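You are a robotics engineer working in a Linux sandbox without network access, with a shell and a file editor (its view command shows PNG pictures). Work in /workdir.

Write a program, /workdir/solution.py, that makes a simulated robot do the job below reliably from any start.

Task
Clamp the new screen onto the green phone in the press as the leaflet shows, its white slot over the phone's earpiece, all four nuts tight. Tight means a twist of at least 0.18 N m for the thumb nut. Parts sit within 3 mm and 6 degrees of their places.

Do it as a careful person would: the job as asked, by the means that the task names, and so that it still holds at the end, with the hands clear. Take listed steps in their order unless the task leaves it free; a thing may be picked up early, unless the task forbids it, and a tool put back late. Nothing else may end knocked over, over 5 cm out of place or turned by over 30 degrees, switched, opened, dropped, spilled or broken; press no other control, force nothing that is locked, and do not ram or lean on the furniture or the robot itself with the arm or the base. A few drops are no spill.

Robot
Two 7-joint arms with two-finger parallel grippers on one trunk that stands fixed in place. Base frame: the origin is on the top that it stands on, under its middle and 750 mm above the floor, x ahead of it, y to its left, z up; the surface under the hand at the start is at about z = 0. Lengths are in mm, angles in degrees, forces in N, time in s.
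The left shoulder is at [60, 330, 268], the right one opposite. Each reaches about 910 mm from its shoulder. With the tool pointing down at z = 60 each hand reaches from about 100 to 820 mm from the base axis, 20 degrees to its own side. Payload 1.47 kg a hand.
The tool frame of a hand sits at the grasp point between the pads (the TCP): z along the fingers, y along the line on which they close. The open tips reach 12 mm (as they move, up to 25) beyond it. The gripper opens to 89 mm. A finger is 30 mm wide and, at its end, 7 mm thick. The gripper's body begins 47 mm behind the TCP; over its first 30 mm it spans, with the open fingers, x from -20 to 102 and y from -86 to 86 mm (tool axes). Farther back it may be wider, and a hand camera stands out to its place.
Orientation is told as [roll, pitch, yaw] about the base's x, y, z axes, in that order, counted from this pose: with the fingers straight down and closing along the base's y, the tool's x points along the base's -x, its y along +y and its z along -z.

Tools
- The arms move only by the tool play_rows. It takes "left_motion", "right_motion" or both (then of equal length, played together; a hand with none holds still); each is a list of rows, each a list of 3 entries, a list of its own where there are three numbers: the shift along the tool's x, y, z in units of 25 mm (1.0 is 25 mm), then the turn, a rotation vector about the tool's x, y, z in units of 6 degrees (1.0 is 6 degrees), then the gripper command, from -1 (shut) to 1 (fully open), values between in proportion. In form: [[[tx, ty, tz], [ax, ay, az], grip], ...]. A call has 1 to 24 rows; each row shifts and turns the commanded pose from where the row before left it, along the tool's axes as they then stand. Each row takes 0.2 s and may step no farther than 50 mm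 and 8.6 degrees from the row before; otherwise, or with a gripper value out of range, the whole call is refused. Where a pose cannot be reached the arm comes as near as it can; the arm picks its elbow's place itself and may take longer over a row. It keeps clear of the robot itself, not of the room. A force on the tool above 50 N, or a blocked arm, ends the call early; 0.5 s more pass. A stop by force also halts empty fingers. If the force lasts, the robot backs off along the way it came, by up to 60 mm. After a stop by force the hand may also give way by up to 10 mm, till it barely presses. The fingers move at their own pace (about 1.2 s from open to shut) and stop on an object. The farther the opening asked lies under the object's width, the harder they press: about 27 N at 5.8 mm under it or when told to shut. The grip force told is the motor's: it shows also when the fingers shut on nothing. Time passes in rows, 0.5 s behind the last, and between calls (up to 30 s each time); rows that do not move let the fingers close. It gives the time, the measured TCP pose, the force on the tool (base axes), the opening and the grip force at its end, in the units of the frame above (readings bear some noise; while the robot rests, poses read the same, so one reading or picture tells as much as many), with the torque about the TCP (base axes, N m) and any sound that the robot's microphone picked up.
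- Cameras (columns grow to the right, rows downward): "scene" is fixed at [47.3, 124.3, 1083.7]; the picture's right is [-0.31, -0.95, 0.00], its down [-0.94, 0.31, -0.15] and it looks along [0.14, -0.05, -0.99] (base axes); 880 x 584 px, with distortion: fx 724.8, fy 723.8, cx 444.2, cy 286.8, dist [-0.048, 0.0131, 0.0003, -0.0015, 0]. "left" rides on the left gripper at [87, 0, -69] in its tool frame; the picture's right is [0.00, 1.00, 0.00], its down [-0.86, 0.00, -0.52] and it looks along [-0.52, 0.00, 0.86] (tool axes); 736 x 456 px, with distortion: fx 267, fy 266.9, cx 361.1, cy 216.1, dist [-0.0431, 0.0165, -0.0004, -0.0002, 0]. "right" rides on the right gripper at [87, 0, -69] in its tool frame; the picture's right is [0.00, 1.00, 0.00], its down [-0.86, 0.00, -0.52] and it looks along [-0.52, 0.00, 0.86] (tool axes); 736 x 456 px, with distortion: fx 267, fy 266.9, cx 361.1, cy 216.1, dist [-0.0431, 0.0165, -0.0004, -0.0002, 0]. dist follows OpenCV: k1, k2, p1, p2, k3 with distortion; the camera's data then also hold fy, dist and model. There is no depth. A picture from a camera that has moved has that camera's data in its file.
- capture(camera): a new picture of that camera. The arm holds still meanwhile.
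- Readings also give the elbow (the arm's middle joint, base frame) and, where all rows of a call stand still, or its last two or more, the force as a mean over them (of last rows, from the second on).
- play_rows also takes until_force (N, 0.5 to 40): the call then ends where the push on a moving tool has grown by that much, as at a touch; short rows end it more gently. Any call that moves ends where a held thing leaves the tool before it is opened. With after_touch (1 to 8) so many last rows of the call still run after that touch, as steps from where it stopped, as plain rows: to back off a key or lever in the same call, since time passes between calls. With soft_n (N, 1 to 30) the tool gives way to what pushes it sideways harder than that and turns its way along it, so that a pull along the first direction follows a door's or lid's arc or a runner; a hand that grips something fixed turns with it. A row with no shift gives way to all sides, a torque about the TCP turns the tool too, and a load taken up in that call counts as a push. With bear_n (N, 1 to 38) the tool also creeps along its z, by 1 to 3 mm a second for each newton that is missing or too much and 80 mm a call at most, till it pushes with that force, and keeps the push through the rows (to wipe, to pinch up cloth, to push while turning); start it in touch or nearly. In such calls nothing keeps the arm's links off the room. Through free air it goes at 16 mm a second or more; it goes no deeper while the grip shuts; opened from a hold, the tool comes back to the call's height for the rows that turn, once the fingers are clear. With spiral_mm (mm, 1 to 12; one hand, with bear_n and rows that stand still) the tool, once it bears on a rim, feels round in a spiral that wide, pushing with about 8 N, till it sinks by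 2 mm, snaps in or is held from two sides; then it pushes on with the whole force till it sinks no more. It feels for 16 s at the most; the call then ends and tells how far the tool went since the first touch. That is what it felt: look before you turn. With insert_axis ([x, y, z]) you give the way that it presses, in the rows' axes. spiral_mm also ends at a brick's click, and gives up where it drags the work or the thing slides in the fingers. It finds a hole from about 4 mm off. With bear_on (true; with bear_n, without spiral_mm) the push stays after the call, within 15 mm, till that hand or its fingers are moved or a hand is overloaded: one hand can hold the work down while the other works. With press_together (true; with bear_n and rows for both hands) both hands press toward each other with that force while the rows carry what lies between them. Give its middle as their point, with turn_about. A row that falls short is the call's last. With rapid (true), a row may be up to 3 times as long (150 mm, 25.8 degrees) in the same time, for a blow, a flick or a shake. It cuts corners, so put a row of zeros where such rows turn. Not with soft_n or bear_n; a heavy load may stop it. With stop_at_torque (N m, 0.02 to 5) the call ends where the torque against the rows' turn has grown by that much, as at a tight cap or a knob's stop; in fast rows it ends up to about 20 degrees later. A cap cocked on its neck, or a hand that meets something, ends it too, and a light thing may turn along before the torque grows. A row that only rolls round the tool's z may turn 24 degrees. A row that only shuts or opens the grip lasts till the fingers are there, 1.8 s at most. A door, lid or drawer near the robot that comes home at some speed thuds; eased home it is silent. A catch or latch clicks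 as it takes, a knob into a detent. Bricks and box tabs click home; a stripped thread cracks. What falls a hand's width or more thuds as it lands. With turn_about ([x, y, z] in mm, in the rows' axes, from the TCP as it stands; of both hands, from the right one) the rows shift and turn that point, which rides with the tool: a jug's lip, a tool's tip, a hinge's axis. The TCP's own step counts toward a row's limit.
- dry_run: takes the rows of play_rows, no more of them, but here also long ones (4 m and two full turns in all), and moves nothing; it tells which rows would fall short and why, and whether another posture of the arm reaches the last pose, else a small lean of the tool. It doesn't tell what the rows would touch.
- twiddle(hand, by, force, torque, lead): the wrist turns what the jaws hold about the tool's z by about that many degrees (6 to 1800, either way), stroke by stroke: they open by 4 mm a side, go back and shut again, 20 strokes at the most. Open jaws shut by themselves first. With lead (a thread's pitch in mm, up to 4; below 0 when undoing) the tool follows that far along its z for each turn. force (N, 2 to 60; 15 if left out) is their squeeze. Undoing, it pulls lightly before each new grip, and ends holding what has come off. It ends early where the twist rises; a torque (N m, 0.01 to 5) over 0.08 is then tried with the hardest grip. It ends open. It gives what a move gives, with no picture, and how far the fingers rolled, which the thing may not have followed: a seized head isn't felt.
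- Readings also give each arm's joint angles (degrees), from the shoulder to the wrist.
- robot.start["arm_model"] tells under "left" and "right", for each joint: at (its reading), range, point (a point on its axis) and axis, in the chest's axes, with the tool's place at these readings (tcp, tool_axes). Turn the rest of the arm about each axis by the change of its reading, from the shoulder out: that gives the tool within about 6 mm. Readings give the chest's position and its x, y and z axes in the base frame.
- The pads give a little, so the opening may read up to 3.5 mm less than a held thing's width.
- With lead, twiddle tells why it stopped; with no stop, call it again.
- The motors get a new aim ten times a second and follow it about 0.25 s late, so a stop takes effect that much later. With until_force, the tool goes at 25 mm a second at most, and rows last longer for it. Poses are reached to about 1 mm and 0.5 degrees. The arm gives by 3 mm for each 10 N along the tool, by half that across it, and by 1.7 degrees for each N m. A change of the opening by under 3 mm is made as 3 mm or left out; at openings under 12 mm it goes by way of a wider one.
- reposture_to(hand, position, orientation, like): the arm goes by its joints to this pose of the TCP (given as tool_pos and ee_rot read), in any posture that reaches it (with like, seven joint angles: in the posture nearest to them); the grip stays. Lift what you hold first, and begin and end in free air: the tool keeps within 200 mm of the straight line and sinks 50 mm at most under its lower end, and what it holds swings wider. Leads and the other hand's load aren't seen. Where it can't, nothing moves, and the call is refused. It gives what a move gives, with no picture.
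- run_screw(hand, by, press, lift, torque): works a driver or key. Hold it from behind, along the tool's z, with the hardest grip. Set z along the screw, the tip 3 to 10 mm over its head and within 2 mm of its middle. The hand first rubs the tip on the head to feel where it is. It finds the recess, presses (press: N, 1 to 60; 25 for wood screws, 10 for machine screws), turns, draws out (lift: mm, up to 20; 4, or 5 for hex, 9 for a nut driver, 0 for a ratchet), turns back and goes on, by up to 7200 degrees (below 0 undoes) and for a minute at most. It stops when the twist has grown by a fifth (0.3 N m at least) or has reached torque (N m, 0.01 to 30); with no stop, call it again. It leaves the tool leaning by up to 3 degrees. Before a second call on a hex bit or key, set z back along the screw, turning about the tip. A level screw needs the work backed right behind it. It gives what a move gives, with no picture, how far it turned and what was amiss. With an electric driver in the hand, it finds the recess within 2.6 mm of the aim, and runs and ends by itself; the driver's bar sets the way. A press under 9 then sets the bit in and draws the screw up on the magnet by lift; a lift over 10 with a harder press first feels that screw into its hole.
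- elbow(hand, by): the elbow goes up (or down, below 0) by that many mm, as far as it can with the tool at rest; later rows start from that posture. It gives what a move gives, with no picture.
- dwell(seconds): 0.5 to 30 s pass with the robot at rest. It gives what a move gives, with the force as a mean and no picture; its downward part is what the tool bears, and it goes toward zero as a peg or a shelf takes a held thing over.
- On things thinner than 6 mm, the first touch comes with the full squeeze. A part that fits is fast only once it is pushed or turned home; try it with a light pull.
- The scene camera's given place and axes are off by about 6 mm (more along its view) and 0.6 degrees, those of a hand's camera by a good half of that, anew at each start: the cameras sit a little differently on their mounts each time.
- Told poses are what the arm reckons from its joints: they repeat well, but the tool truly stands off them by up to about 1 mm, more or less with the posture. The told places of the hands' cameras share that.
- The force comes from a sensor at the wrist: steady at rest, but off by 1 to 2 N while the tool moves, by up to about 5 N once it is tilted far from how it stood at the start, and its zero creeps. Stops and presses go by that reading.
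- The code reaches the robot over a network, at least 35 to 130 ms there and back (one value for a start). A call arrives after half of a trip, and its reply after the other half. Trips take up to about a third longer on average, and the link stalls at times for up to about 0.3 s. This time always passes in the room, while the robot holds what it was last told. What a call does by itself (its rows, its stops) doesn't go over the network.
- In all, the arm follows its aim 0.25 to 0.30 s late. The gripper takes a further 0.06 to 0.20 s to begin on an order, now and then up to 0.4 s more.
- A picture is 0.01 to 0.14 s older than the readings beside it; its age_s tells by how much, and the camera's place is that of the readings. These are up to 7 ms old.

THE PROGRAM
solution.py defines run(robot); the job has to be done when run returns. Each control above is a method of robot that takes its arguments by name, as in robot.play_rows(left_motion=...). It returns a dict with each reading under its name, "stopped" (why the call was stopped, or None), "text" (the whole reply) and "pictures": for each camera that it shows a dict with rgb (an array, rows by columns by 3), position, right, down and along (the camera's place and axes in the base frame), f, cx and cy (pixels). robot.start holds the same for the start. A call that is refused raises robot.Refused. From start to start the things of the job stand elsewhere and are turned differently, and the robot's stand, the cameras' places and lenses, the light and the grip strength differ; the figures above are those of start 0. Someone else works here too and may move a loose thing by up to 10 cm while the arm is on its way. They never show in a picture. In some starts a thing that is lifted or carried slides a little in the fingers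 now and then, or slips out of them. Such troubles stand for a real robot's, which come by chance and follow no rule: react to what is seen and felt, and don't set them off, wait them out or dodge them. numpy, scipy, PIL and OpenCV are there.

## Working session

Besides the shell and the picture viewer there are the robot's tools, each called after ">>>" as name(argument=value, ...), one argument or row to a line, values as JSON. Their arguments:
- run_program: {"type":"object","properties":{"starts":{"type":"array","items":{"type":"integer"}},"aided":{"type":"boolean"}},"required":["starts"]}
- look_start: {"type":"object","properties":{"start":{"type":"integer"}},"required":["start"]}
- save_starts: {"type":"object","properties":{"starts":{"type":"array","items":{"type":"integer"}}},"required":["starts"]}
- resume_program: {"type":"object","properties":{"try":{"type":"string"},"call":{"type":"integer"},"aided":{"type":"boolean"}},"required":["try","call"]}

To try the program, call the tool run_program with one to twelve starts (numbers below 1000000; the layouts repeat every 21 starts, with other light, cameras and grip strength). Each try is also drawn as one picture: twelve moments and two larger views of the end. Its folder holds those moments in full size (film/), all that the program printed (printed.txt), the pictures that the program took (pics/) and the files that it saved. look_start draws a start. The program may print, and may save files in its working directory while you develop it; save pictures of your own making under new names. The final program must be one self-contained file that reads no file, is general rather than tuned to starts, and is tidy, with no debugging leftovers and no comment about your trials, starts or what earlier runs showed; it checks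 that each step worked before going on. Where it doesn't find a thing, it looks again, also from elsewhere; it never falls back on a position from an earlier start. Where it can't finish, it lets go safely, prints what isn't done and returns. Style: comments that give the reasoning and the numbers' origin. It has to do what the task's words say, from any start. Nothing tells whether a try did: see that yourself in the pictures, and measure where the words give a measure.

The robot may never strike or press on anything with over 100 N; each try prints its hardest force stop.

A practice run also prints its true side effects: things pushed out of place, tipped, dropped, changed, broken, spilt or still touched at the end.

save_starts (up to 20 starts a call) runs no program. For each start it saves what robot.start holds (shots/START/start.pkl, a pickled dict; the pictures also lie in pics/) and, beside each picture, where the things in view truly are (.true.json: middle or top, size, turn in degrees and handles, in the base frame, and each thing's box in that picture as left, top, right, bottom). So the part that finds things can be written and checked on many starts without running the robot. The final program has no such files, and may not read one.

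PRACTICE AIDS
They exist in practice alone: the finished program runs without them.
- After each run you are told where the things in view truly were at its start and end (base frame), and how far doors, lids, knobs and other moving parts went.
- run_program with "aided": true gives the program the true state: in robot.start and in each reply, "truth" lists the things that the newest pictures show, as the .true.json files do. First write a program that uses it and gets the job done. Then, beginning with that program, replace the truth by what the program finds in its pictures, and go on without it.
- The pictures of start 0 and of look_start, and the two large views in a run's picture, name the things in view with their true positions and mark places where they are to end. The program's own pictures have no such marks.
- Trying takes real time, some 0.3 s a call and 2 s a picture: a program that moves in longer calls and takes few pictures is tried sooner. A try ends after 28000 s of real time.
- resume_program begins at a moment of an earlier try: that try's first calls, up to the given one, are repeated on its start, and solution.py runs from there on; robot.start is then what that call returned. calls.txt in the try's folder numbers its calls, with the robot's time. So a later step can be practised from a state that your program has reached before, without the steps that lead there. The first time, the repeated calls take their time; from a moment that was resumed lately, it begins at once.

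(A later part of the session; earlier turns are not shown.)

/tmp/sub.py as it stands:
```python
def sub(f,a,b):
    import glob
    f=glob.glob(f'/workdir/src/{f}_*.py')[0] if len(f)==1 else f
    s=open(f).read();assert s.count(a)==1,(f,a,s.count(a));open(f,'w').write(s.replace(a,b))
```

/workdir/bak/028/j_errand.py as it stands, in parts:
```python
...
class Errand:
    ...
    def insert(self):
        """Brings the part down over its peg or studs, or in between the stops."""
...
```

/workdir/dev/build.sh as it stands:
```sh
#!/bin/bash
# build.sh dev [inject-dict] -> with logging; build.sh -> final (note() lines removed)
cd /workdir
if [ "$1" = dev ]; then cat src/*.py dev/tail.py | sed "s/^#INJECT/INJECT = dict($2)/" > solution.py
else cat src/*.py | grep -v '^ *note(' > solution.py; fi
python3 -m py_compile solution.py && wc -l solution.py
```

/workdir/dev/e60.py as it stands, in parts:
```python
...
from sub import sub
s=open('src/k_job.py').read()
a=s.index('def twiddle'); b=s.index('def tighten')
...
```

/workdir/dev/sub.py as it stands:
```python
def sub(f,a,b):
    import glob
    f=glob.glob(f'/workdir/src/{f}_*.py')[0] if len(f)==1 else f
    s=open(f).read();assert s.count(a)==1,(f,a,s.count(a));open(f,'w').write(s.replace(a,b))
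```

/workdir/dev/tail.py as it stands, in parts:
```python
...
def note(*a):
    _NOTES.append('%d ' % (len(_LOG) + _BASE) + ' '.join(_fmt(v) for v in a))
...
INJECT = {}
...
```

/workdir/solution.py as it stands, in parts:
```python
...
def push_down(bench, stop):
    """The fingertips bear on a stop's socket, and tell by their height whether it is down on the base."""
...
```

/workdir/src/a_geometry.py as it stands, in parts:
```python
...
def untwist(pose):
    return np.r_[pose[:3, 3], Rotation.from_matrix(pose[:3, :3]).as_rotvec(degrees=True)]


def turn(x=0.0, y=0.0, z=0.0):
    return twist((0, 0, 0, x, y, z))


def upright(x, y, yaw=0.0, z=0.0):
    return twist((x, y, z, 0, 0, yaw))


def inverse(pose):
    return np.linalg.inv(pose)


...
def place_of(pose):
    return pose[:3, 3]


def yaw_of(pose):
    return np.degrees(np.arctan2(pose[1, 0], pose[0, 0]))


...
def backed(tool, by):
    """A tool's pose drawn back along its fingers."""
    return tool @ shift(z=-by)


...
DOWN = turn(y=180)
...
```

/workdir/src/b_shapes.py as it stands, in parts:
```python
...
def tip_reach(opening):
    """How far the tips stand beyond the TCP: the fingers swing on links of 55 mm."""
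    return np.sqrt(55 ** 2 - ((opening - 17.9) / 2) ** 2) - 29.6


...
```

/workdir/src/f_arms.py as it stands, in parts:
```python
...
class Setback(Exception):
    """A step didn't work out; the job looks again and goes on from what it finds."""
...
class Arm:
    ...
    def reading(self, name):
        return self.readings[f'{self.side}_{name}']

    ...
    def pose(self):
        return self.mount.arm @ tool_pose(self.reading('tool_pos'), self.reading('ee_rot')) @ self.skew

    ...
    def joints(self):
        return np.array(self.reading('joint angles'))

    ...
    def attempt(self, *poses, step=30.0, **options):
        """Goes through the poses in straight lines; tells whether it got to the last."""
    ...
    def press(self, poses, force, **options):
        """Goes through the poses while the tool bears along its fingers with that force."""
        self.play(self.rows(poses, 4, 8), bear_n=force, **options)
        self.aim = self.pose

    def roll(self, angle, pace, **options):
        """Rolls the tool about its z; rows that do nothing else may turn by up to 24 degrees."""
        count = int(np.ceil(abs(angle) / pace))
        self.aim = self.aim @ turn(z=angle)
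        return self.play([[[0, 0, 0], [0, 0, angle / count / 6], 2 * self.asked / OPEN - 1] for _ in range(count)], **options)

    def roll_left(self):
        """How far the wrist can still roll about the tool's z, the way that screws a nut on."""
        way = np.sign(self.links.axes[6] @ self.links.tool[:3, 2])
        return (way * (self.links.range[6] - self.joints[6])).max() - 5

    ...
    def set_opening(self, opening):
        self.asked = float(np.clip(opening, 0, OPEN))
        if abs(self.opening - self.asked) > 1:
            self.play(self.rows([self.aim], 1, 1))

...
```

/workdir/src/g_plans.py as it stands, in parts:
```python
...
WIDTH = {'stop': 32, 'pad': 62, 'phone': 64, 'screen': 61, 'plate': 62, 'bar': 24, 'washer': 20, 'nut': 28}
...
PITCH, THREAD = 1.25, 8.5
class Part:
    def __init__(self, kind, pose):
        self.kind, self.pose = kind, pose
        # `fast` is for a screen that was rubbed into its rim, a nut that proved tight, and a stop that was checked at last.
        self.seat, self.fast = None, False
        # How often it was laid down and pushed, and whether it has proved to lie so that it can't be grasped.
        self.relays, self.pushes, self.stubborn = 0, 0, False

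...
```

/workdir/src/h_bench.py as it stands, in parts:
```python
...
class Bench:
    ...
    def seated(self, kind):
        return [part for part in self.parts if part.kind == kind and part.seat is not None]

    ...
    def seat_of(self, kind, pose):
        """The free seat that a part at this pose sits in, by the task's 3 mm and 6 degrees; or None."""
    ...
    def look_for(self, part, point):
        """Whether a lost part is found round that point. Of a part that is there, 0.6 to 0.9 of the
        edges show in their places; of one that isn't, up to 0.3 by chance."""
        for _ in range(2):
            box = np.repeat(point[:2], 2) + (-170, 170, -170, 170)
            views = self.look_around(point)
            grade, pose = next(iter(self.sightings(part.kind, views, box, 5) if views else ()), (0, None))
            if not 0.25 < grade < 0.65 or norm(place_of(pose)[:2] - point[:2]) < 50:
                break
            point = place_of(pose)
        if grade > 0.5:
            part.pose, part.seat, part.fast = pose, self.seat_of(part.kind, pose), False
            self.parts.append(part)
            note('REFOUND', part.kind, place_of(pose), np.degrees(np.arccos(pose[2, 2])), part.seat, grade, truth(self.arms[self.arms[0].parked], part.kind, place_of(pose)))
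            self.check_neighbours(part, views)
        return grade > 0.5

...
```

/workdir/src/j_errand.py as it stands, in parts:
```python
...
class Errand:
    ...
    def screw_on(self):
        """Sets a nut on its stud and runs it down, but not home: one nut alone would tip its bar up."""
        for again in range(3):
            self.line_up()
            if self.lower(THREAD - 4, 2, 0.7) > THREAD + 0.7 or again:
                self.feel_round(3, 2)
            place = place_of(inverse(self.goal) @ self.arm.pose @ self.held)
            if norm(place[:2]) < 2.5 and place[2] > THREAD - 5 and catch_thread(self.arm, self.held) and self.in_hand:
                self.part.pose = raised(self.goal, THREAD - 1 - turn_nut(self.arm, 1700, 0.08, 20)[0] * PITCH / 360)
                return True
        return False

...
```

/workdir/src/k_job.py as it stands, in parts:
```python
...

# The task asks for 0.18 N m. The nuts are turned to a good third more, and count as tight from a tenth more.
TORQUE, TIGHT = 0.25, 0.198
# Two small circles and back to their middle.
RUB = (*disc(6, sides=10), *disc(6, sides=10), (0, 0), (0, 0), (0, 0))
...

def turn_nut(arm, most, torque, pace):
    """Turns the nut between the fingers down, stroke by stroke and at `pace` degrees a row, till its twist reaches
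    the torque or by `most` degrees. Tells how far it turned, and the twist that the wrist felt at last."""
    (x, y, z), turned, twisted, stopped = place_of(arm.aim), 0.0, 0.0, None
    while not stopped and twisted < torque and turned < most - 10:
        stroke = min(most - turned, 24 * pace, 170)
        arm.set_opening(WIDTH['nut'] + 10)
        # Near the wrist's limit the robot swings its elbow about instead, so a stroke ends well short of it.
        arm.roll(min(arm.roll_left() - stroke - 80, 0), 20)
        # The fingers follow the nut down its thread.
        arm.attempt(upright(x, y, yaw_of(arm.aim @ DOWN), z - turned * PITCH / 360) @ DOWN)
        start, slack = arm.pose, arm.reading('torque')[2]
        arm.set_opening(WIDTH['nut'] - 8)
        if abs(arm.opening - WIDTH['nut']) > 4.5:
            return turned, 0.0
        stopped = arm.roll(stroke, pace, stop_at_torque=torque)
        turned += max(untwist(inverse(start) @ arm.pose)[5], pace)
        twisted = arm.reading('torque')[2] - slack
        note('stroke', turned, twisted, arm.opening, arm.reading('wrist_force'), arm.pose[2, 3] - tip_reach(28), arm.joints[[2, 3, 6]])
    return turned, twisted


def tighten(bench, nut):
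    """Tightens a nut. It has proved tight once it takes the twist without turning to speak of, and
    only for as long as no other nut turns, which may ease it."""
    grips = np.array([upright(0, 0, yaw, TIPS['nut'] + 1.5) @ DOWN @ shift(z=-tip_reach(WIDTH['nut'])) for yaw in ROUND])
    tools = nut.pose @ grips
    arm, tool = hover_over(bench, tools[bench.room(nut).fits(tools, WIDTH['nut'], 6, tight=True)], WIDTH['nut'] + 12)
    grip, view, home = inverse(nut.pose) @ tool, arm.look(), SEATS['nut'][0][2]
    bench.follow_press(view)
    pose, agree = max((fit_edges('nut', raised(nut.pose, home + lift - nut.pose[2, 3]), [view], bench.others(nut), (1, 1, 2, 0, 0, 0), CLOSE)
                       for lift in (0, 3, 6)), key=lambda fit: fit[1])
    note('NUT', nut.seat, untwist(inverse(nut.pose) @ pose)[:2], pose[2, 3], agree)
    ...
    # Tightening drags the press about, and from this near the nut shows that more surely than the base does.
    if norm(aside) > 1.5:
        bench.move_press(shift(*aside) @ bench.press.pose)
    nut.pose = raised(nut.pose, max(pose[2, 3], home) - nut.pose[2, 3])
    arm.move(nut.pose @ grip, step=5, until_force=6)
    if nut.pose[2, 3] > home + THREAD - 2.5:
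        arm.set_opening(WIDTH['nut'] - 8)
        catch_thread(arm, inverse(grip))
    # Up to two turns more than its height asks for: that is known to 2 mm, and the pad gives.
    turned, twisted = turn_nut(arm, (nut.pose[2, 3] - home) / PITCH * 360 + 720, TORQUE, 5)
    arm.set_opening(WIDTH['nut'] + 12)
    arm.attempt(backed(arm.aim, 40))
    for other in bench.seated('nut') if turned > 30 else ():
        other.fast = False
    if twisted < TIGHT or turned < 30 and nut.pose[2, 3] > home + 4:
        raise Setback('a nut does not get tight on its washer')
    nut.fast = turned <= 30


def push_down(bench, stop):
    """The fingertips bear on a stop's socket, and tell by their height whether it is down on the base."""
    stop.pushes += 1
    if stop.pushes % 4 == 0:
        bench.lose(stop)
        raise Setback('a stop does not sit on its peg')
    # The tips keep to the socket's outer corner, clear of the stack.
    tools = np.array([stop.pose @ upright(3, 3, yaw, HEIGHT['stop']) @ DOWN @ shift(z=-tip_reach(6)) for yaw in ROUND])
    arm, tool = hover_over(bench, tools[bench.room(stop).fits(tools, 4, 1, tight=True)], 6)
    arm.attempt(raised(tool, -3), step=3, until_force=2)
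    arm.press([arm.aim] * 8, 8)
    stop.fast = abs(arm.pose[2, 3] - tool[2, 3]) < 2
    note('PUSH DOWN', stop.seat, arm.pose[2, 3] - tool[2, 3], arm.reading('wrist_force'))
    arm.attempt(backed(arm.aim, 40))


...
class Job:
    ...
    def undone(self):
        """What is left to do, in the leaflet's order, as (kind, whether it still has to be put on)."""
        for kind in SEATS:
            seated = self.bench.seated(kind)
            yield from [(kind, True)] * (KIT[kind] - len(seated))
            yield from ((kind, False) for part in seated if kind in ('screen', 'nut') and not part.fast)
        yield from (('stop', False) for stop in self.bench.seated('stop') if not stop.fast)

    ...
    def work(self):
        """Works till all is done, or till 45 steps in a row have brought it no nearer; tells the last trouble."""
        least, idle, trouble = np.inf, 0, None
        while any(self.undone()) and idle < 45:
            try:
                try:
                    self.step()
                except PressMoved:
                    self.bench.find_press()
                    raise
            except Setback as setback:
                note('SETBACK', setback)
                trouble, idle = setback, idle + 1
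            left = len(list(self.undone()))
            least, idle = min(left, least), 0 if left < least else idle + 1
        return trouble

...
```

```bash
cd /workdir; cat > dev/e62.py <<'E'
import sys; sys.path.insert(0,'dev')
from sub import sub
s=open('src/k_job.py').read()
a=s.index('def turn_nut'); b=s.index('def tighten')
s=s[:a]+'''def turn_nut(arm, most, torque, pace):
    """Turns the nut between the fingers down, stroke by stroke and at `pace` degrees a row, till its twist reaches
    the torque or by `most` degrees. Tells how far it turned, and whether the twist stopped it."""
    (x, y, z), turned, stopped = place_of(arm.aim), 0.0, None
    while not stopped and turned < most - 10:
        stroke = min(most - turned, 24 * pace, 170)
        arm.set_opening(WIDTH['nut'] + 10)
        # Near the wrist's limit the robot swings its elbow about instead, so a stroke ends well short of it.
        arm.roll(min(arm.roll_left() - stroke - 80, 0), 20)
        # The fingers follow the nut down its thread.
        arm.attempt(upright(x, y, yaw_of(arm.aim @ DOWN), z - turned * PITCH / 360) @ DOWN)
        arm.set_opening(WIDTH['nut'] - 8)
        if abs(arm.opening - WIDTH['nut']) > 4.5:
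            break
        start = arm.pose
        stopped = arm.roll(stroke, pace, stop_at_torque=torque)
        turned += untwist(inverse(start) @ arm.pose)[5] if stopped else stroke
        note('stroke', torque, turned, bool(stopped), arm.reading('torque')[2], arm.opening, arm.reading('wrist_force'), arm.pose[2, 3] - tip_reach(28), arm.joints[[2, 3, 6]])
    return turned, 'torque grew' in (stopped or '')


'''+s[b:]
open('src/k_job.py','w').write(s)
sub('k','''# The task asks for 0.18 N m. The nuts are turned to a good third more, and count as tight from a tenth more.
TORQUE, TIGHT = 0.25, 0.198
''','''# A nut's twist in N m. Running free it takes up to 0.05, and from SNUG on it clamps. The task asks for 0.18, and TIGHT
# is a good tenth more. AMPLE is about where the pads of a weak grip slide round the rim: 2 x 0.5 x 18 N x 14 mm.
SNUG, TIGHT, AMPLE = 0.09, 0.205, 0.25
''')
sub('k','''    """Tightens a nut. It has proved tight once it takes the twist without turning to speak of, and
    only for as long as no other nut turns, which may ease it."""''','''    """Turns a nut snug, or tight once all four are snug: clamped at one corner only, the stack would creep
    out sideways and wedge a stop up. It has proved tight once it takes the twist without turning to speak
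    of, and only for as long as no other nut turns, which may ease it."""''')
sub('k','''    # Up to two turns more than its height asks for: that is known to 2 mm, and the pad gives.
    turned, twisted = turn_nut(arm, (nut.pose[2, 3] - home) / PITCH * 360 + 720, TORQUE, 5)
    arm.set_opening(WIDTH['nut'] + 12)
    arm.attempt(backed(arm.aim, 40))
    for other in bench.seated('nut') if turned > 30 else ():
        other.fast = False
    if twisted < TIGHT or turned < 30 and nut.pose[2, 3] > home + 4:
        raise Setback('a nut does not get tight on its washer')
    nut.fast = turned <= 30
''','''    final = all(other.snug for other in bench.seated('nut'))
    if final:
        # From snug to tight is about a third of a turn.
        turned, firm = turn_nut(arm, 360, TIGHT, 4)
        # A little more is kept in reserve, and bounded by the angle in case the pads slide.
        turn_nut(arm, 24 * firm, AMPLE, 3)
    else:
        # Up to two turns more than its height asks for, which is known to 2 mm.
        turned, firm = turn_nut(arm, (nut.pose[2, 3] - home) / PITCH * 360 + 720, SNUG, 7)
    arm.set_opening(WIDTH['nut'] + 12)
    arm.attempt(backed(arm.aim, 40))
    for other in bench.seated('nut') if turned > 25 else ():
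        other.fast = False
    nut.snug = firm and (turned > 25 or nut.pose[2, 3] < home + 4)
    if not nut.snug:
        raise Setback('a nut does not get tight on its washer')
    nut.fast = final and turned <= 25
''')
sub('k','''    arm.press([arm.aim] * 8, 8)
''','''    arm.press([arm.aim] * 10, 10 * (stop.pushes % 4))
''')
sub('k','''            left = len(list(self.undone()))
''','''            left = sum(1 + missing for _, missing in self.undone())
''')
sub('j',"turn_nut(self.arm, 1700, 0.08, 20)[0]","turn_nut(self.arm, 1800, SNUG, 20)[0]")
sub('j','''"""Sets a nut on its stud and runs it down, but not home: one nut alone would tip its bar up."""''','''"""Sets a nut on its stud and runs it down by five turns, which is not quite home: one nut alone would tip its bar up."""''')
sub('g',"self.seat, self.fast = None, False","self.seat, self.snug, self.fast = None, False, False")
sub('h',"part.pose, part.seat, part.fast = pose, self.seat_of(part.kind, pose), False","part.pose, part.seat, part.snug, part.fast = pose, self.seat_of(part.kind, pose), False, False")
E
python3 dev/e62.py; dev/build.sh dev; sed -n '/^def tighten/,/^class Job/p' src/k_job.py
```

```text
2711 solution.py
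def tighten(bench, nut):
    """Turns a nut snug, or tight once all four are snug: clamped at one corner only, the stack would creep
    out sideways and wedge a stop up. It has proved tight once it takes the twist without turning to speak
    of, and only for as long as no other nut turns, which may ease it."""
    grips = np.array([upright(0, 0, yaw, TIPS['nut'] + 1.5) @ DOWN @ shift(z=-tip_reach(WIDTH['nut'])) for yaw in ROUND])
    tools = nut.pose @ grips
    arm, tool = hover_over(bench, tools[bench.room(nut).fits(tools, WIDTH['nut'], 6, tight=True)], WIDTH['nut'] + 12)
    grip, view, home = inverse(nut.pose) @ tool, arm.look(), SEATS['nut'][0][2]
    bench.follow_press(view)
    pose, agree = max((fit_edges('nut', raised(nut.pose, home + lift - nut.pose[2, 3]), [view], bench.others(nut), (1, 1, 2, 0, 0, 0), CLOSE)
                       for lift in (0, 3, 6)), key=lambda fit: fit[1])
    note('NUT', nut.seat, untwist(inverse(nut.pose) @ pose)[:2], pose[2, 3], agree)
    aside = (place_of(pose) - place_of(nut.pose))[:2]
    if agree < 0.45 or norm(aside) > 5:
        bench.lose(nut)
        raise Setback('a nut is not on its stud')
    # Tightening drags the press about, and from this near the nut shows that more surely than the base does.
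    if norm(aside) > 1.5:
        bench.move_press(shift(*aside) @ bench.press.pose)
    nut.pose = raised(nut.pose, max(pose[2, 3], home) - nut.pose[2, 3])
    arm.move(nut.pose @ grip, step=5, until_force=6)
    if nut.pose[2, 3] > home + THREAD - 2.5:
        arm.set_opening(WIDTH['nut'] - 8)
        catch_thread(arm, inverse(grip))
    final = all(other.snug for other in bench.seated('nut'))
    if final:
        # From snug to tight is about a third of a turn.
        turned, firm = turn_nut(arm, 360, TIGHT, 4)
        # A little more is kept in reserve, and bounded by the angle in case the pads slide.
        turn_nut(arm, 24 * firm, AMPLE, 3)
    else:
        # Up to two turns more than its height asks for, which is known to 2 mm.
        turned, firm = turn_nut(arm, (nut.pose[2, 3] - home) / PITCH * 360 + 720, SNUG, 7)
    arm.set_opening(WIDTH['nut'] + 12)
    arm.attempt(backed(arm.aim, 40))
    for other in bench.seated('nut') if turned > 25 else ():
        other.fast = False
    nut.snug = firm and (turned > 25 or nut.pose[2, 3] < home + 4)
    if not nut.snug:
        raise Setback('a nut does not get tight on its washer')
    nut.fast = final and turned <= 25


def push_down(bench, stop):
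    """The fingertips bear on a stop's socket, and tell by their height whether it is down on the base."""
    stop.pushes += 1
    if stop.pushes % 4 == 0:
        bench.lose(stop)
        raise Setback('a stop does not sit on its peg')
    # The tips keep to the socket's outer corner, clear of the stack.
    tools = np.array([stop.pose @ upright(3, 3, yaw, HEIGHT['stop']) @ DOWN @ shift(z=-tip_reach(6)) for yaw in ROUND])
    arm, tool = hover_over(bench, tools[bench.room(stop).fits(tools, 4, 1, tight=True)], 6)
    arm.attempt(raised(tool, -3), step=3, until_force=2)
    arm.press([arm.aim] * 10, 10 * (stop.pushes % 4))
    stop.fast = abs(arm.pose[2, 3] - tool[2, 3]) < 2
    note('PUSH DOWN', stop.seat, arm.pose[2, 3] - tool[2, 3], arm.reading('wrist_force'))
    arm.attempt(backed(arm.aim, 40))


def check_stops(bench):
    """Nothing holds the stops down, so they are looked over once more when all else is done. Of one that
    sits right, some 0.8 of the edges show in their places."""
    views = bench.look_around(place_of(bench.press.pose), height=130)
    for view in views:
        bench.follow_press(view)
    for stop in bench.seated('stop') if views else ():
        pose, agree = fit_edges('stop', stop.pose, views, bench.others(stop), (1.5, 1.5, 1.5, 2, 2, 2), CLOSE)
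        note('STOP CHECK', stop.seat, untwist(inverse(stop.pose) @ pose), agree)
        stop.fast = stop.fast or agree > 0.55 and apart(pose, stop.pose)[0] < 2
    for stop in bench.seated('stop'):
        if not stop.fast:
            push_down(bench, stop)


class Job:
```

```bash
cd /workdir; cat >> dev/tail.py <<'E'
    if 'doubt' in INJECT:
        _check = check_stops
        def check_stops(bench):
            _check(bench)
            if not _dropped['doubt']:
                _dropped['doubt'] = 1
                push_down(bench, bench.seated('stop')[len(_LOG) % 4])
E
dev/build.sh dev doubt=1; tail -12 solution.py; mkdir -p bak/056; cp src/* bak/056/
```

```text
2718 solution.py
        _carry(self)
    Errand.carry = _faulty
    if 'upto' in INJECT:
        _undone = Job.undone
        Job.undone = lambda self: (u for u in _undone(self) if list(SEATS).index(u[0]) <= INJECT['upto'])
    if 'doubt' in INJECT:
        _check = check_stops
        def check_stops(bench):
            _check(bench)
            if not _dropped['doubt']:
                _dropped['doubt'] = 1
                push_down(bench, bench.seated('stop')[len(_LOG) % 4])
```

>>> run_program(
  starts=[320,159,243,323,324,325,326,327,328,329,330,331],
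)

```text
start 320: the program ran to its end; ended at 1639 s after 1001 calls; force stops 0; side effects: none; picture: runs/056_start320/film.png
truly, at the start (base frame, mm): press base middle [357.0, 375.0, 32.0], turned -90.0 degrees; corner stop middle [216.0, 507.0, 10.0], turned -148.0 degrees; corner stop middle [183.0, 429.0, 10.0], turned 103.0 degrees; corner stop middle [473.0, 343.0, 10.0], turned 32.0 degrees; corner stop middle [284.0, 509.0, 10.0], turned 76.0 degrees; silicone pad middle [467.0, 170.0, 3.0], turned -90.0 degrees; screenless phone middle [103.0, 524.0, 4.0], turned 101.0 degrees; new screen middle [354.0, 580.0, 13.0], turned -90.0 degrees; press plate middle [440.0, 575.0, 5.0], turned -90.0 degrees; clamp bar middle [360.0, 203.0, 6.0], turned -41.0 degrees; clamp bar middle [178.0, 223.0, 6.0], turned 136.0 degrees; thick washer middle [247.0, 102.0, 12.0], turned -87.0 degrees; thick washer middle [292.0, 103.0, 12.0], turned -90.0 degrees; thick washer middle [342.0, 103.0, 12.0], turned -90.0 degrees; thick washer middle [392.0, 103.0, 12.0], turned -90.0 degrees; thumb nut middle [283.0, 40.0, 8.0], turned 99.0 degrees
truly, at the end (base frame, mm): press base middle [357.0, 376.0, 32.0], turned -90.0 degrees; corner stop middle [389.0, 308.0, 24.0], turned -90.0 degrees; corner stop middle [325.0, 308.0, 24.0], turned 178.0 degrees; corner stop middle [325.0, 443.0, 24.0], turned 90.0 degrees; corner stop middle [390.0, 443.0, 24.0], turned -1.0 degrees; silicone pad middle [357.0, 375.0, 16.0], turned -90.0 degrees; screenless phone middle [357.0, 375.0, 23.0], turned 90.0 degrees; new screen middle [357.0, 375.0, 27.0], turned 90.0 degrees; press plate middle [358.0, 374.0, 33.0], turned -90.0 degrees; clamp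 bar middle [358.0, 335.0, 44.0], turned -90.0 degrees; clamp bar middle [357.0, 415.0, 44.0], turned -90.0 degrees; thick washer middle [310.0, 415.0, 52.0], turned -32.0 degrees; thick washer middle [405.0, 415.0, 52.0], turned -24.0 degrees; thick washer middle [405.0, 335.0, 52.0], turned -61.0 degrees; thumb nut middle [405.0, 335.0, 62.0], turned 104.0 degrees; thumb nut middle [310.0, 416.0, 62.0], turned 82.0 degrees
The screen is clamped on the phone, and all four nuts are tight.

start 159: the program ran to its end; ended at 1664 s after 959 calls; force stops 0; side effects: none; picture: runs/056_start159/film.png
truly, at the start (base frame, mm): press base middle [148.0, -111.0, 32.0], turned 175.0 degrees; corner stop middle [142.0, 21.0, 10.0], turned -75.0 degrees; corner stop middle [242.0, -351.0, 10.0], turned -24.0 degrees; corner stop middle [184.0, -262.0, 10.0], turned -96.0 degrees; corner stop middle [202.0, 6.0, 10.0], turned -114.0 degrees; silicone pad middle [464.0, -210.0, 3.0], turned -93.0 degrees; screenless phone middle [198.0, 213.0, 4.0], turned -85.0 degrees; new screen middle [354.0, 180.0, 13.0], turned -90.0 degrees; press plate middle [452.0, 125.0, 5.0], turned -76.0 degrees; clamp bar middle [351.0, -162.0, 6.0], turned -91.0 degrees; clamp bar middle [424.0, -96.0, 6.0], turned -106.0 degrees; thick washer middle [242.0, -297.0, 12.0], turned -90.0 degrees; thick washer middle [292.0, -297.0, 12.0], turned -90.0 degrees; thick washer middle [342.0, -297.0, 12.0], turned -90.0 degrees; thick washer middle [392.0, -297.0, 12.0], turned -90.0 degrees; thumb nut middle [389.0, -410.0, 8.0], turned 159.0 degrees
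truly, at the end (base frame, mm): press base middle [148.0, -111.0, 32.0], turned 174.0 degrees; corner stop middle [212.0, -149.0, 24.0], turned -96.0 degrees; corner stop middle [78.0, -136.0, 24.0], turned 174.0 degrees; corner stop middle [84.0, -72.0, 24.0], turned 85.0 degrees; corner stop middle [218.0, -85.0, 24.0], turned -5.0 degrees; screenless phone middle [149.0, -111.0, 23.0], turned -5.0 degrees; press plate middle [149.0, -111.0, 33.0], turned 174.0 degrees; clamp bar middle [188.0, -115.0, 44.0], turned 174.0 degrees; clamp bar middle [108.0, -107.0, 44.0], turned 175.0 degrees; thick washer middle [104.0, -155.0, 52.0], turned -95.0 degrees; thick washer middle [184.0, -162.0, 52.0], turned -98.0 degrees; thick washer middle [113.0, -59.0, 52.0], turned -96.0 degrees; thumb nut middle [104.0, -155.0, 62.0], turned 120.0 degrees; thumb nut middle [113.0, -59.0, 62.0], turned 6.0 degrees; thumb nut middle [192.0, -67.0, 62.0], turned -60.0 degrees; thumb nut middle [183.0, -162.0, 62.0], turned 115.0 degrees
The screen is clamped on the phone, and all four nuts are tight.

start 243: the program ran to its end; ended at 1684 s after 1010 calls; force stops 0; side effects: none; picture: runs/056_start243/film.png
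truly, at the start (base frame, mm): press base middle [148.0, -111.0, 32.0], turned 175.0 degrees; corner stop middle [142.0, 21.0, 10.0], turned -75.0 degrees; corner stop middle [242.0, -351.0, 10.0], turned -24.0 degrees; corner stop middle [184.0, -262.0, 10.0], turned -96.0 degrees; corner stop middle [202.0, 6.0, 10.0], turned -114.0 degrees; silicone pad middle [464.0, -210.0, 3.0], turned -93.0 degrees; screenless phone middle [198.0, 213.0, 4.0], turned -85.0 degrees; new screen middle [354.0, 180.0, 13.0], turned -90.0 degrees; press plate middle [452.0, 125.0, 5.0], turned -76.0 degrees; clamp bar middle [351.0, -162.0, 6.0], turned -91.0 degrees; clamp bar middle [424.0, -96.0, 6.0], turned -106.0 degrees; thick washer middle [242.0, -297.0, 12.0], turned -90.0 degrees; thick washer middle [292.0, -297.0, 12.0], turned -90.0 degrees; thick washer middle [342.0, -297.0, 12.0], turned -90.0 degrees; thick washer middle [392.0, -297.0, 12.0], turned -90.0 degrees; thumb nut middle [389.0, -410.0, 8.0], turned 159.0 degrees
truly, at the end (base frame, mm): press base middle [148.0, -111.0, 32.0], turned 175.0 degrees; corner stop middle [212.0, -149.0, 24.0], turned -95.0 degrees; corner stop middle [78.0, -137.0, 24.0], turned 173.0 degrees; corner stop middle [84.0, -72.0, 24.0], turned 85.0 degrees; corner stop middle [218.0, -85.0, 24.0], turned -4.0 degrees; screenless phone middle [148.0, -111.0, 23.0], turned -5.0 degrees; new screen middle [148.0, -111.0, 27.0], turned -5.0 degrees; press plate middle [148.0, -112.0, 33.0], turned 175.0 degrees; clamp bar middle [188.0, -115.0, 44.0], turned 175.0 degrees; clamp bar middle [109.0, -108.0, 44.0], turned 175.0 degrees; thick washer middle [104.0, -155.0, 52.0], turned -95.0 degrees; thick washer middle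 [183.0, -162.0, 52.0], turned -96.0 degrees; thick washer middle [113.0, -59.0, 52.0], turned -97.0 degrees; thumb nut middle [104.0, -155.0, 62.0], turned 99.0 degrees; thumb nut middle [113.0, -59.0, 62.0], turned -1.0 degrees; thumb nut middle [192.0, -67.0, 62.0], turned -69.0 degrees
The screen is clamped on the phone, and all four nuts are tight.

start 323: the program ran to its end; ended at 1718 s after 1089 calls; force stops 0; side effects: none; picture: runs/056_start323/film.png
truly, at the start (base frame, mm): press base middle [353.0, 287.0, 32.0], turned 96.0 degrees; corner stop middle [195.0, 55.0, 10.0], turned 76.0 degrees; corner stop middle [264.0, 126.0, 10.0], turned -166.0 degrees; corner stop middle [260.0, 463.0, 10.0], turned 73.0 degrees; corner stop middle [181.0, 346.0, 10.0], turned 135.0 degrees; silicone pad middle [456.0, 55.0, 3.0], turned -83.0 degrees; new screen middle [354.0, 480.0, 13.0], turned -90.0 degrees; press plate middle [453.0, 505.0, 5.0], turned -64.0 degrees; clamp bar middle [125.0, 433.0, 6.0], turned -76.0 degrees; clamp bar middle [84.0, 213.0, 6.0], turned -108.0 degrees; thick washer middle [242.0, 3.0, 12.0], turned -90.0 degrees; thick washer middle [292.0, 3.0, 12.0], turned -90.0 degrees; thick washer middle [342.0, 3.0, 12.0], turned -90.0 degrees; thick washer middle [392.0, 3.0, 12.0], turned -90.0 degrees; thumb nut middle [333.0, -52.0, 8.0], turned 16.0 degrees; thumb nut middle [426.0, -72.0, 8.0], turned -95.0 degrees
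truly, at the end (base frame, mm): press base middle [353.0, 287.0, 32.0], turned 96.0 degrees; corner stop middle [392.0, 223.0, 24.0], turned -84.0 degrees; corner stop middle [327.0, 217.0, 24.0], turned -175.0 degrees; corner stop middle [379.0, 357.0, 24.0], turned 7.0 degrees; corner stop middle [314.0, 351.0, 24.0], turned 96.0 degrees; silicone pad middle [354.0, 287.0, 16.0], turned -85.0 degrees; screenless phone middle [353.0, 287.0, 23.0], turned -84.0 degrees; new screen middle [353.0, 287.0, 27.0], turned -84.0 degrees; press plate middle [354.0, 286.0, 33.0], turned -85.0 degrees; clamp bar middle [357.0, 248.0, 44.0], turned -85.0 degrees; clamp bar middle [348.0, 326.0, 44.0], turned -84.0 degrees; thick washer middle [309.0, 243.0, 52.0], turned -84.0 degrees; thick washer middle [404.0, 252.0, 52.0], turned -34.0 degrees; thumb nut middle [404.0, 252.0, 62.0], turned -47.0 degrees; thumb nut middle [396.0, 332.0, 62.0], turned -129.0 degrees; thumb nut middle [309.0, 243.0, 62.0], turned -136.0 degrees
The screen is clamped on the phone, and all four nuts are tight.

start 324: the program did not end by itself; ended at 39 s after 23 calls; force stops 0; side effects: none; picture: runs/056_start324/film.png
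truly, at the start (base frame, mm): press base middle [344.0, 258.0, 32.0], turned -91.0 degrees; corner stop middle [196.0, 163.0, 10.0], turned -136.0 degrees; corner stop middle [450.0, 246.0, 10.0], turned -70.0 degrees; corner stop middle [159.0, 299.0, 10.0], turned -76.0 degrees; corner stop middle [230.0, 226.0, 10.0], turned 7.0 degrees; silicone pad middle [506.0, -65.0, 3.0], turned -131.0 degrees; screenless phone middle [189.0, 500.0, 4.0], turned 115.0 degrees; new screen middle [354.0, 480.0, 13.0], turned -90.0 degrees; press plate middle [515.0, 549.0, 5.0], turned 157.0 degrees; clamp bar middle [422.0, 130.0, 6.0], turned -87.0 degrees; clamp bar middle [325.0, 62.0, 6.0], turned -87.0 degrees; thick washer middle [245.0, 3.0, 12.0], turned -87.0 degrees; thick washer middle [292.0, 3.0, 12.0], turned -90.0 degrees; thick washer middle [342.0, 3.0, 12.0], turned -90.0 degrees; thick washer middle [392.0, 3.0, 12.0], turned -90.0 degrees; thumb nut middle [96.0, 41.0, 8.0], turned 138.0 degrees
truly, at the end (base frame, mm): press base middle [344.0, 258.0, 32.0], turned -91.0 degrees; corner stop middle [196.0, 163.0, 10.0], turned -136.0 degrees; corner stop middle [450.0, 246.0, 10.0], turned -70.0 degrees; corner stop middle [159.0, 299.0, 10.0], turned -76.0 degrees; corner stop middle [230.0, 226.0, 10.0], turned 7.0 degrees; silicone pad middle [506.0, -65.0, 3.0], turned -131.0 degrees; screenless phone middle [189.0, 500.0, 4.0], turned 115.0 degrees; new screen middle [354.0, 480.0, 13.0], turned -90.0 degrees; press plate middle [515.0, 549.0, 5.0], turned 157.0 degrees; clamp bar middle [422.0, 130.0, 6.0], turned -87.0 degrees; clamp bar middle [325.0, 62.0, 6.0], turned -87.0 degrees; thick washer middle [245.0, 3.0, 12.0], turned -87.0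 degrees; thick washer middle [292.0, 3.0, 12.0], turned -90.0 degrees; thick washer middle [342.0, 3.0, 12.0], turned -90.0 degrees; thick washer middle [392.0, 3.0, 12.0], turned -90.0 degrees; thumb nut middle [96.0, 41.0, 8.0], turned 138.0 degrees

start 325: the program ran to its end; ended at 1796 s after 1102 calls; force stops 0; side effects: none; picture: runs/056_start325/film.png
truly, at the start (base frame, mm): press base middle [346.0, 318.0, 32.0], turned -103.0 degrees; corner stop middle [172.0, 260.0, 10.0], turned 0.0 degrees; corner stop middle [164.0, 445.0, 10.0], turned 129.0 degrees; corner stop middle [157.0, 317.0, 10.0], turned -115.0 degrees; corner stop middle [161.0, 522.0, 10.0], turned 100.0 degrees; silicone pad middle [497.0, 42.0, 3.0], turned -24.0 degrees; screenless phone middle [265.0, 551.0, 4.0], turned -84.0 degrees; new screen middle [353.0, 526.0, 13.0], turned -88.0 degrees; press plate middle [449.0, 516.0, 5.0], turned -90.0 degrees; clamp bar middle [342.0, 168.0, 6.0], turned -87.0 degrees; clamp bar middle [340.0, 111.0, 6.0], turned -87.0 degrees; thick washer middle [242.0, 53.0, 12.0], turned -90.0 degrees; thick washer middle [292.0, 53.0, 12.0], turned -90.0 degrees; thick washer middle [342.0, 53.0, 12.0], turned -90.0 degrees; thick washer middle [392.0, 53.0, 12.0], turned -90.0 degrees; thumb nut middle [307.0, -26.0, 8.0], turned 120.0 degrees
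truly, at the end (base frame, mm): press base middle [346.0, 317.0, 32.0], turned -104.0 degrees; corner stop middle [361.0, 244.0, 24.0], turned -104.0 degrees; corner stop middle [330.0, 391.0, 24.0], turned 77.0 degrees; corner stop middle [299.0, 259.0, 24.0], turned 166.0 degrees; corner stop middle [393.0, 375.0, 24.0], turned -14.0 degrees; screenless phone middle [346.0, 317.0, 23.0], turned -104.0 degrees; new screen middle [346.0, 318.0, 27.0], turned -103.0 degrees; press plate middle [346.0, 316.0, 33.0], turned -104.0 degrees; clamp bar middle [336.0, 278.0, 44.0], turned -104.0 degrees; clamp bar middle [356.0, 356.0, 44.0], turned -104.0 degrees; thick washer middle [290.0, 290.0, 52.0], turned -74.0 degrees; thick washer middle [383.0, 267.0, 52.0], turned -74.0 degrees; thumb nut middle [383.0, 267.0, 62.0], turned 100.0 degrees; thumb nut middle [290.0, 290.0, 62.0], turned 122.0 degrees; thumb nut middle [309.0, 368.0, 62.0], turned 78.0 degrees; thumb nut middle [402.0, 345.0, 62.0], turned -66.0 degrees
The screen is clamped on the phone, and all four nuts are tight.

start 326: the program ran to its end; ended at 1566 s after 950 calls; force stops 0; side effects: none; picture: runs/056_start326/film.png
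truly, at the start (base frame, mm): press base middle [321.0, 64.0, 32.0], turned 14.0 degrees; corner stop middle [248.0, -67.0, 10.0], turned -123.0 degrees; corner stop middle [136.0, -9.0, 10.0], turned 113.0 degrees; corner stop middle [161.0, -69.0, 10.0], turned -117.0 degrees; corner stop middle [136.0, 143.0, 10.0], turned 122.0 degrees; silicone pad middle [465.0, -142.0, 3.0], turned -93.0 degrees; screenless phone middle [187.0, 267.0, 4.0], turned -83.0 degrees; new screen middle [354.0, 280.0, 13.0], turned -90.0 degrees; press plate middle [458.0, 409.0, 5.0], turned -81.0 degrees; clamp bar middle [83.0, -153.0, 6.0], turned 105.0 degrees; clamp bar middle [344.0, -141.0, 6.0], turned -81.0 degrees; thick washer middle [242.0, -197.0, 12.0], turned -90.0 degrees; thick washer middle [292.0, -197.0, 12.0], turned -90.0 degrees; thick washer middle [342.0, -197.0, 12.0], turned -90.0 degrees; thick washer middle [392.0, -197.0, 12.0], turned -90.0 degrees; thumb nut middle [151.0, 60.0, 8.0], turned 49.0 degrees
truly, at the end (base frame, mm): press base middle [321.0, 64.0, 32.0], turned 14.0 degrees; corner stop middle [263.0, 16.0, 24.0], turned -166.0 degrees; corner stop middle [379.0, 112.0, 24.0], turned 15.0 degrees; corner stop middle [394.0, 49.0, 24.0], turned -77.0 degrees; corner stop middle [248.0, 79.0, 24.0], turned 105.0 degrees; silicone pad middle [322.0, 63.0, 16.0], turned -166.0 degrees; screenless phone middle [321.0, 64.0, 23.0], turned -166.0 degrees; press plate middle [321.0, 63.0, 33.0], turned -166.0 degrees; clamp bar middle [281.0, 53.0, 44.0], turned -166.0 degrees; clamp bar middle [359.0, 73.0, 44.0], turned 14.0 degrees; thick washer middle [271.0, 100.0, 52.0], turned -75.0 degrees; thick washer middle [371.0, 27.0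, 52.0], turned -76.0 degrees; thumb nut middle [294.0, 7.0, 62.0], turned 9.0 degrees; thumb nut middle [371.0, 27.0, 62.0], turned 116.0 degrees; thumb nut middle [270.0, 100.0, 62.0], turned 120.0 degrees; thumb nut middle [348.0, 120.0, 62.0], turned -135.0 degrees
The screen is clamped on the phone, and all four nuts are tight.

start 327: the program did not end by itself; ended at 43 s after 24 calls; force stops 0; side effects: none; picture: runs/056_start327/film.png
truly, at the start (base frame, mm): press base middle [148.0, -111.0, 32.0], turned 175.0 degrees; corner stop middle [142.0, 21.0, 10.0], turned -75.0 degrees; corner stop middle [242.0, -351.0, 10.0], turned -24.0 degrees; corner stop middle [184.0, -262.0, 10.0], turned -96.0 degrees; corner stop middle [202.0, 6.0, 10.0], turned -114.0 degrees; silicone pad middle [464.0, -210.0, 3.0], turned -93.0 degrees; screenless phone middle [198.0, 213.0, 4.0], turned -85.0 degrees; new screen middle [354.0, 180.0, 13.0], turned -90.0 degrees; press plate middle [452.0, 125.0, 5.0], turned -76.0 degrees; clamp bar middle [351.0, -162.0, 6.0], turned -91.0 degrees; clamp bar middle [424.0, -96.0, 6.0], turned -106.0 degrees; thick washer middle [242.0, -297.0, 12.0], turned -90.0 degrees; thick washer middle [292.0, -297.0, 12.0], turned -90.0 degrees; thick washer middle [342.0, -297.0, 12.0], turned -90.0 degrees; thick washer middle [392.0, -297.0, 12.0], turned -90.0 degrees; thumb nut middle [389.0, -410.0, 8.0], turned 159.0 degrees
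truly, at the end (base frame, mm): press base middle [148.0, -111.0, 32.0], turned 175.0 degrees; corner stop middle [142.0, 21.0, 10.0], turned -75.0 degrees; corner stop middle [242.0, -351.0, 10.0], turned -24.0 degrees; corner stop middle [184.0, -262.0, 10.0], turned -96.0 degrees; corner stop middle [202.0, 6.0, 10.0], turned -114.0 degrees; silicone pad middle [464.0, -210.0, 3.0], turned -93.0 degrees; screenless phone middle [198.0, 213.0, 4.0], turned -85.0 degrees; new screen middle [354.0, 180.0, 13.0], turned -90.0 degrees; press plate middle [452.0, 125.0, 5.0], turned -76.0 degrees; clamp bar middle [351.0, -162.0, 6.0], turned -91.0 degrees; clamp bar middle [424.0, -96.0, 6.0], turned -106.0 degrees; thick washer middle [242.0, -297.0, 12.0], turned -90.0 degrees; thick washer middle [292.0, -297.0, 12.0], turned -90.0 degrees; thick washer middle [342.0, -297.0, 12.0], turned -90.0 degrees; thick washer middle [392.0, -297.0, 12.0], turned -90.0 degrees; thumb nut middle [389.0, -410.0, 8.0], turned 159.0 degrees

start 328: the program ran to its end; ended at 1543 s after 885 calls; force stops 0; side effects: none; picture: runs/056_start328/film.png
truly, at the start (base frame, mm): press base middle [321.0, 293.0, 32.0], turned -81.0 degrees; corner stop middle [258.0, -74.0, 10.0], turned 63.0 degrees; corner stop middle [228.0, 445.0, 10.0], turned -2.0 degrees; corner stop middle [457.0, 413.0, 10.0], turned -111.0 degrees; corner stop middle [184.0, 135.0, 10.0], turned -12.0 degrees; silicone pad middle [465.0, 175.0, 3.0], turned -102.0 degrees; screenless phone middle [184.0, 583.0, 4.0], turned 22.0 degrees; new screen middle [354.0, 480.0, 13.0], turned -90.0 degrees; press plate middle [494.0, 604.0, 5.0], turned 80.0 degrees; clamp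 bar middle [153.0, 230.0, 6.0], turned -82.0 degrees; clamp bar middle [310.0, 96.0, 6.0], turned -67.0 degrees; thick washer middle [242.0, 3.0, 12.0], turned -90.0 degrees; thick washer middle [292.0, 3.0, 12.0], turned -90.0 degrees; thick washer middle [342.0, 3.0, 12.0], turned -90.0 degrees; thick washer middle [392.0, 3.0, 12.0], turned -90.0 degrees; thumb nut middle [50.0, 147.0, 8.0], turned -83.0 degrees
truly, at the end (base frame, mm): press base middle [321.0, 294.0, 32.0], turned -80.0 degrees; corner stop middle [301.0, 222.0, 24.0], turned -171.0 degrees; corner stop middle [278.0, 354.0, 24.0], turned 99.0 degrees; corner stop middle [342.0, 366.0, 24.0], turned 9.0 degrees; corner stop middle [364.0, 233.0, 24.0], turned -81.0 degrees; silicone pad middle [322.0, 294.0, 16.0], turned -80.0 degrees; screenless phone middle [321.0, 294.0, 23.0], turned -80.0 degrees; press plate middle [322.0, 293.0, 33.0], turned 100.0 degrees; clamp bar middle [314.0, 333.0, 44.0], turned -80.0 degrees; clamp bar middle [328.0, 254.0, 44.0], turned -80.0 degrees; thick washer middle [281.0, 246.0, 52.0], turned -81.0 degrees; thick washer middle [375.0, 263.0, 52.0], turned -81.0 degrees; thumb nut middle [267.0, 325.0, 62.0], turned 172.0 degrees; thumb nut middle [280.0, 246.0, 62.0], turned 132.0 degrees; thumb nut middle [375.0, 262.0, 62.0], turned -105.0 degrees; thumb nut middle [362.0, 341.0, 62.0], turned 2.0 degrees
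The screen is clamped on the phone, and all four nuts are tight.

start 329: the program ran to its end; ended at 1511 s after 924 calls; force stops 0; side effects: none; picture: runs/056_start329/film.png
truly, at the start (base frame, mm): press base middle [394.0, 256.0, 32.0], turned 79.0 degrees; corner stop middle [224.0, 370.0, 10.0], turned -130.0 degrees; corner stop middle [241.0, 288.0, 10.0], turned -66.0 degrees; corner stop middle [191.0, 541.0, 10.0], turned -92.0 degrees; corner stop middle [122.0, 237.0, 10.0], turned -99.0 degrees; silicone pad middle [464.0, 52.0, 3.0], turned 74.0 degrees; screenless phone middle [282.0, 486.0, 4.0], turned 72.0 degrees; new screen middle [354.0, 480.0, 13.0], turned -90.0 degrees; press plate middle [379.0, 640.0, 5.0], turned -173.0 degrees; clamp bar middle [224.0, 192.0, 6.0], turned 128.0 degrees; clamp bar middle [99.0, -125.0, 6.0], turned 155.0 degrees; thick washer middle [242.0, 3.0, 12.0], turned -90.0 degrees; thick washer middle [292.0, 3.0, 12.0], turned -90.0 degrees; thick washer middle [354.0, 3.0, 12.0], turned -89.0 degrees; thick washer middle [392.0, 3.0, 12.0], turned -90.0 degrees; thumb nut middle [564.0, -68.0, 8.0], turned -118.0 degrees
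truly, at the end (base frame, mm): press base middle [394.0, 256.0, 32.0], turned 80.0 degrees; corner stop middle [375.0, 328.0, 24.0], turned 79.0 degrees; corner stop middle [414.0, 184.0, 24.0], turned -102.0 degrees; corner stop middle [350.0, 196.0, 24.0], turned 169.0 degrees; corner stop middle [439.0, 317.0, 24.0], turned -10.0 degrees; silicone pad middle [396.0, 256.0, 16.0], turned 80.0 degrees; screenless phone middle [395.0, 256.0, 23.0], turned -100.0 degrees; new screen middle [395.0, 256.0, 27.0], turned -100.0 degrees; press plate middle [395.0, 255.0, 33.0], turned 80.0 degrees; clamp bar middle [388.0, 216.0, 44.0], turned 80.0 degrees; clamp bar middle [402.0, 294.0, 44.0], turned -100.0 degrees; thick washer middle [340.0, 226.0, 52.0], turned -72.0 degrees; thick washer middle [434.0, 208.0, 52.0], turned -76.0 degrees; thumb nut middle [449.0, 287.0, 62.0], turned -162.0 degrees; thumb nut middle [354.0, 304.0, 62.0], turned 160.0 degrees; thumb nut middle [340.0, 226.0, 62.0], turned -129.0 degrees
The screen is clamped on the phone, and all four nuts are tight.

start 330: the program ran to its end; ended at 1834 s after 994 calls; force stops 0; side effects: none; picture: runs/056_start330/film.png
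truly, at the start (base frame, mm): press base middle [375.0, 291.0, 32.0], turned -146.0 degrees; corner stop middle [394.0, -89.0, 10.0], turned -162.0 degrees; corner stop middle [190.0, 364.0, 10.0], turned 165.0 degrees; corner stop middle [75.0, 164.0, 10.0], turned -177.0 degrees; corner stop middle [203.0, 100.0, 10.0], turned -93.0 degrees; silicone pad middle [467.0, 70.0, 3.0], turned -90.0 degrees; screenless phone middle [195.0, 534.0, 4.0], turned 134.0 degrees; new screen middle [354.0, 480.0, 13.0], turned -90.0 degrees; press plate middle [444.0, 514.0, 5.0], turned -101.0 degrees; clamp bar middle [178.0, 217.0, 6.0], turned 50.0 degrees; clamp bar middle [220.0, -104.0, 6.0], turned -92.0 degrees; thick washer middle [242.0, 3.0, 12.0], turned -90.0 degrees; thick washer middle [292.0, 3.0, 12.0], turned -90.0 degrees; thick washer middle [342.0, 3.0, 12.0], turned -90.0 degrees; thick washer middle [392.0, 3.0, 12.0], turned -90.0 degrees; thumb nut middle [329.0, -92.0, 8.0], turned 29.0 degrees
truly, at the end (base frame, mm): press base middle [374.0, 289.0, 32.0], turned -145.0 degrees; corner stop middle [411.0, 354.0, 24.0], turned 34.0 degrees; corner stop middle [300.0, 277.0, 24.0], turned 124.0 degrees; corner stop middle [448.0, 301.0, 24.0], turned -56.0 degrees; corner stop middle [337.0, 224.0, 24.0], turned -145.0 degrees; silicone pad middle [374.0, 288.0, 16.0], turned -146.0 degrees; screenless phone middle [374.0, 289.0, 23.0], turned 35.0 degrees; press plate middle [374.0, 290.0, 33.0], turned -144.0 degrees; clamp bar middle [342.0, 266.0, 44.0], turned 35.0 degrees; clamp bar middle [407.0, 312.0, 44.0], turned 35.0 degrees; thick washer middle [314.0, 305.0, 52.0], turned -84.0 degrees; thick washer middle [379.0, 351.0, 52.0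], turned -26.0 degrees; thick washer middle [368.0, 227.0, 52.0], turned -86.0 degrees; thick washer middle [434.0, 272.0, 52.0], turned -56.0 degrees; thumb nut middle [380.0, 351.0, 62.0], turned 3.0 degrees; thumb nut middle [314.0, 306.0, 62.0], turned -167.0 degrees
The screen is clamped on the phone, and all four nuts are tight.

start 331: the program ran to its end; ended at 1565 s after 927 calls; force stops 0; side effects: none; picture: runs/056_start331/film.png
truly, at the start (base frame, mm): press base middle [397.0, 264.0, 32.0], turned -100.0 degrees; corner stop middle [101.0, 85.0, 10.0], turned 142.0 degrees; corner stop middle [325.0, -70.0, 10.0], turned -10.0 degrees; corner stop middle [281.0, 311.0, 10.0], turned 113.0 degrees; corner stop middle [150.0, 259.0, 10.0], turned 79.0 degrees; silicone pad middle [467.0, 70.0, 3.0], turned -90.0 degrees; screenless phone middle [155.0, 507.0, 4.0], turned -172.0 degrees; new screen middle [354.0, 480.0, 13.0], turned -90.0 degrees; press plate middle [490.0, 574.0, 5.0], turned 44.0 degrees; clamp bar middle [287.0, 109.0, 6.0], turned -86.0 degrees; clamp bar middle [293.0, 54.0, 6.0], turned 96.0 degrees; thick washer middle [242.0, 3.0, 12.0], turned -90.0 degrees; thick washer middle [302.0, 4.0, 12.0], turned -89.0 degrees; thick washer middle [342.0, 3.0, 12.0], turned -90.0 degrees; thick washer middle [392.0, 3.0, 12.0], turned -90.0 degrees; thumb nut middle [545.0, -42.0, 8.0], turned -28.0 degrees
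truly, at the end (base frame, mm): press base middle [396.0, 263.0, 32.0], turned -101.0 degrees; corner stop middle [440.0, 323.0, 24.0], turned -10.0 degrees; corner stop middle [415.0, 191.0, 24.0], turned -102.0 degrees; corner stop middle [351.0, 203.0, 24.0], turned 170.0 degrees; corner stop middle [376.0, 335.0, 24.0], turned 80.0 degrees; silicone pad middle [397.0, 263.0, 16.0], turned -101.0 degrees; screenless phone middle [396.0, 263.0, 23.0], turned -101.0 degrees; new screen middle [396.0, 263.0, 27.0], turned -101.0 degrees; press plate middle [397.0, 263.0, 33.0], turned 80.0 degrees; clamp bar middle [389.0, 224.0, 44.0], turned -101.0 degrees; clamp bar middle [403.0, 302.0, 44.0], turned 79.0 degrees; thick washer middle [341.0, 233.0, 52.0], turned -76.0 degrees; thick washer middle [435.0, 215.0, 52.0], turned -78.0 degrees; thumb nut middle [435.0, 215.0, 62.0], turned -29.0 degrees; thumb nut middle [356.0, 311.0, 62.0], turned 28.0 degrees; thumb nut middle [341.0, 233.0, 62.0], turned -70.0 degrees
The screen is clamped on the phone, and all four nuts are tight.
```

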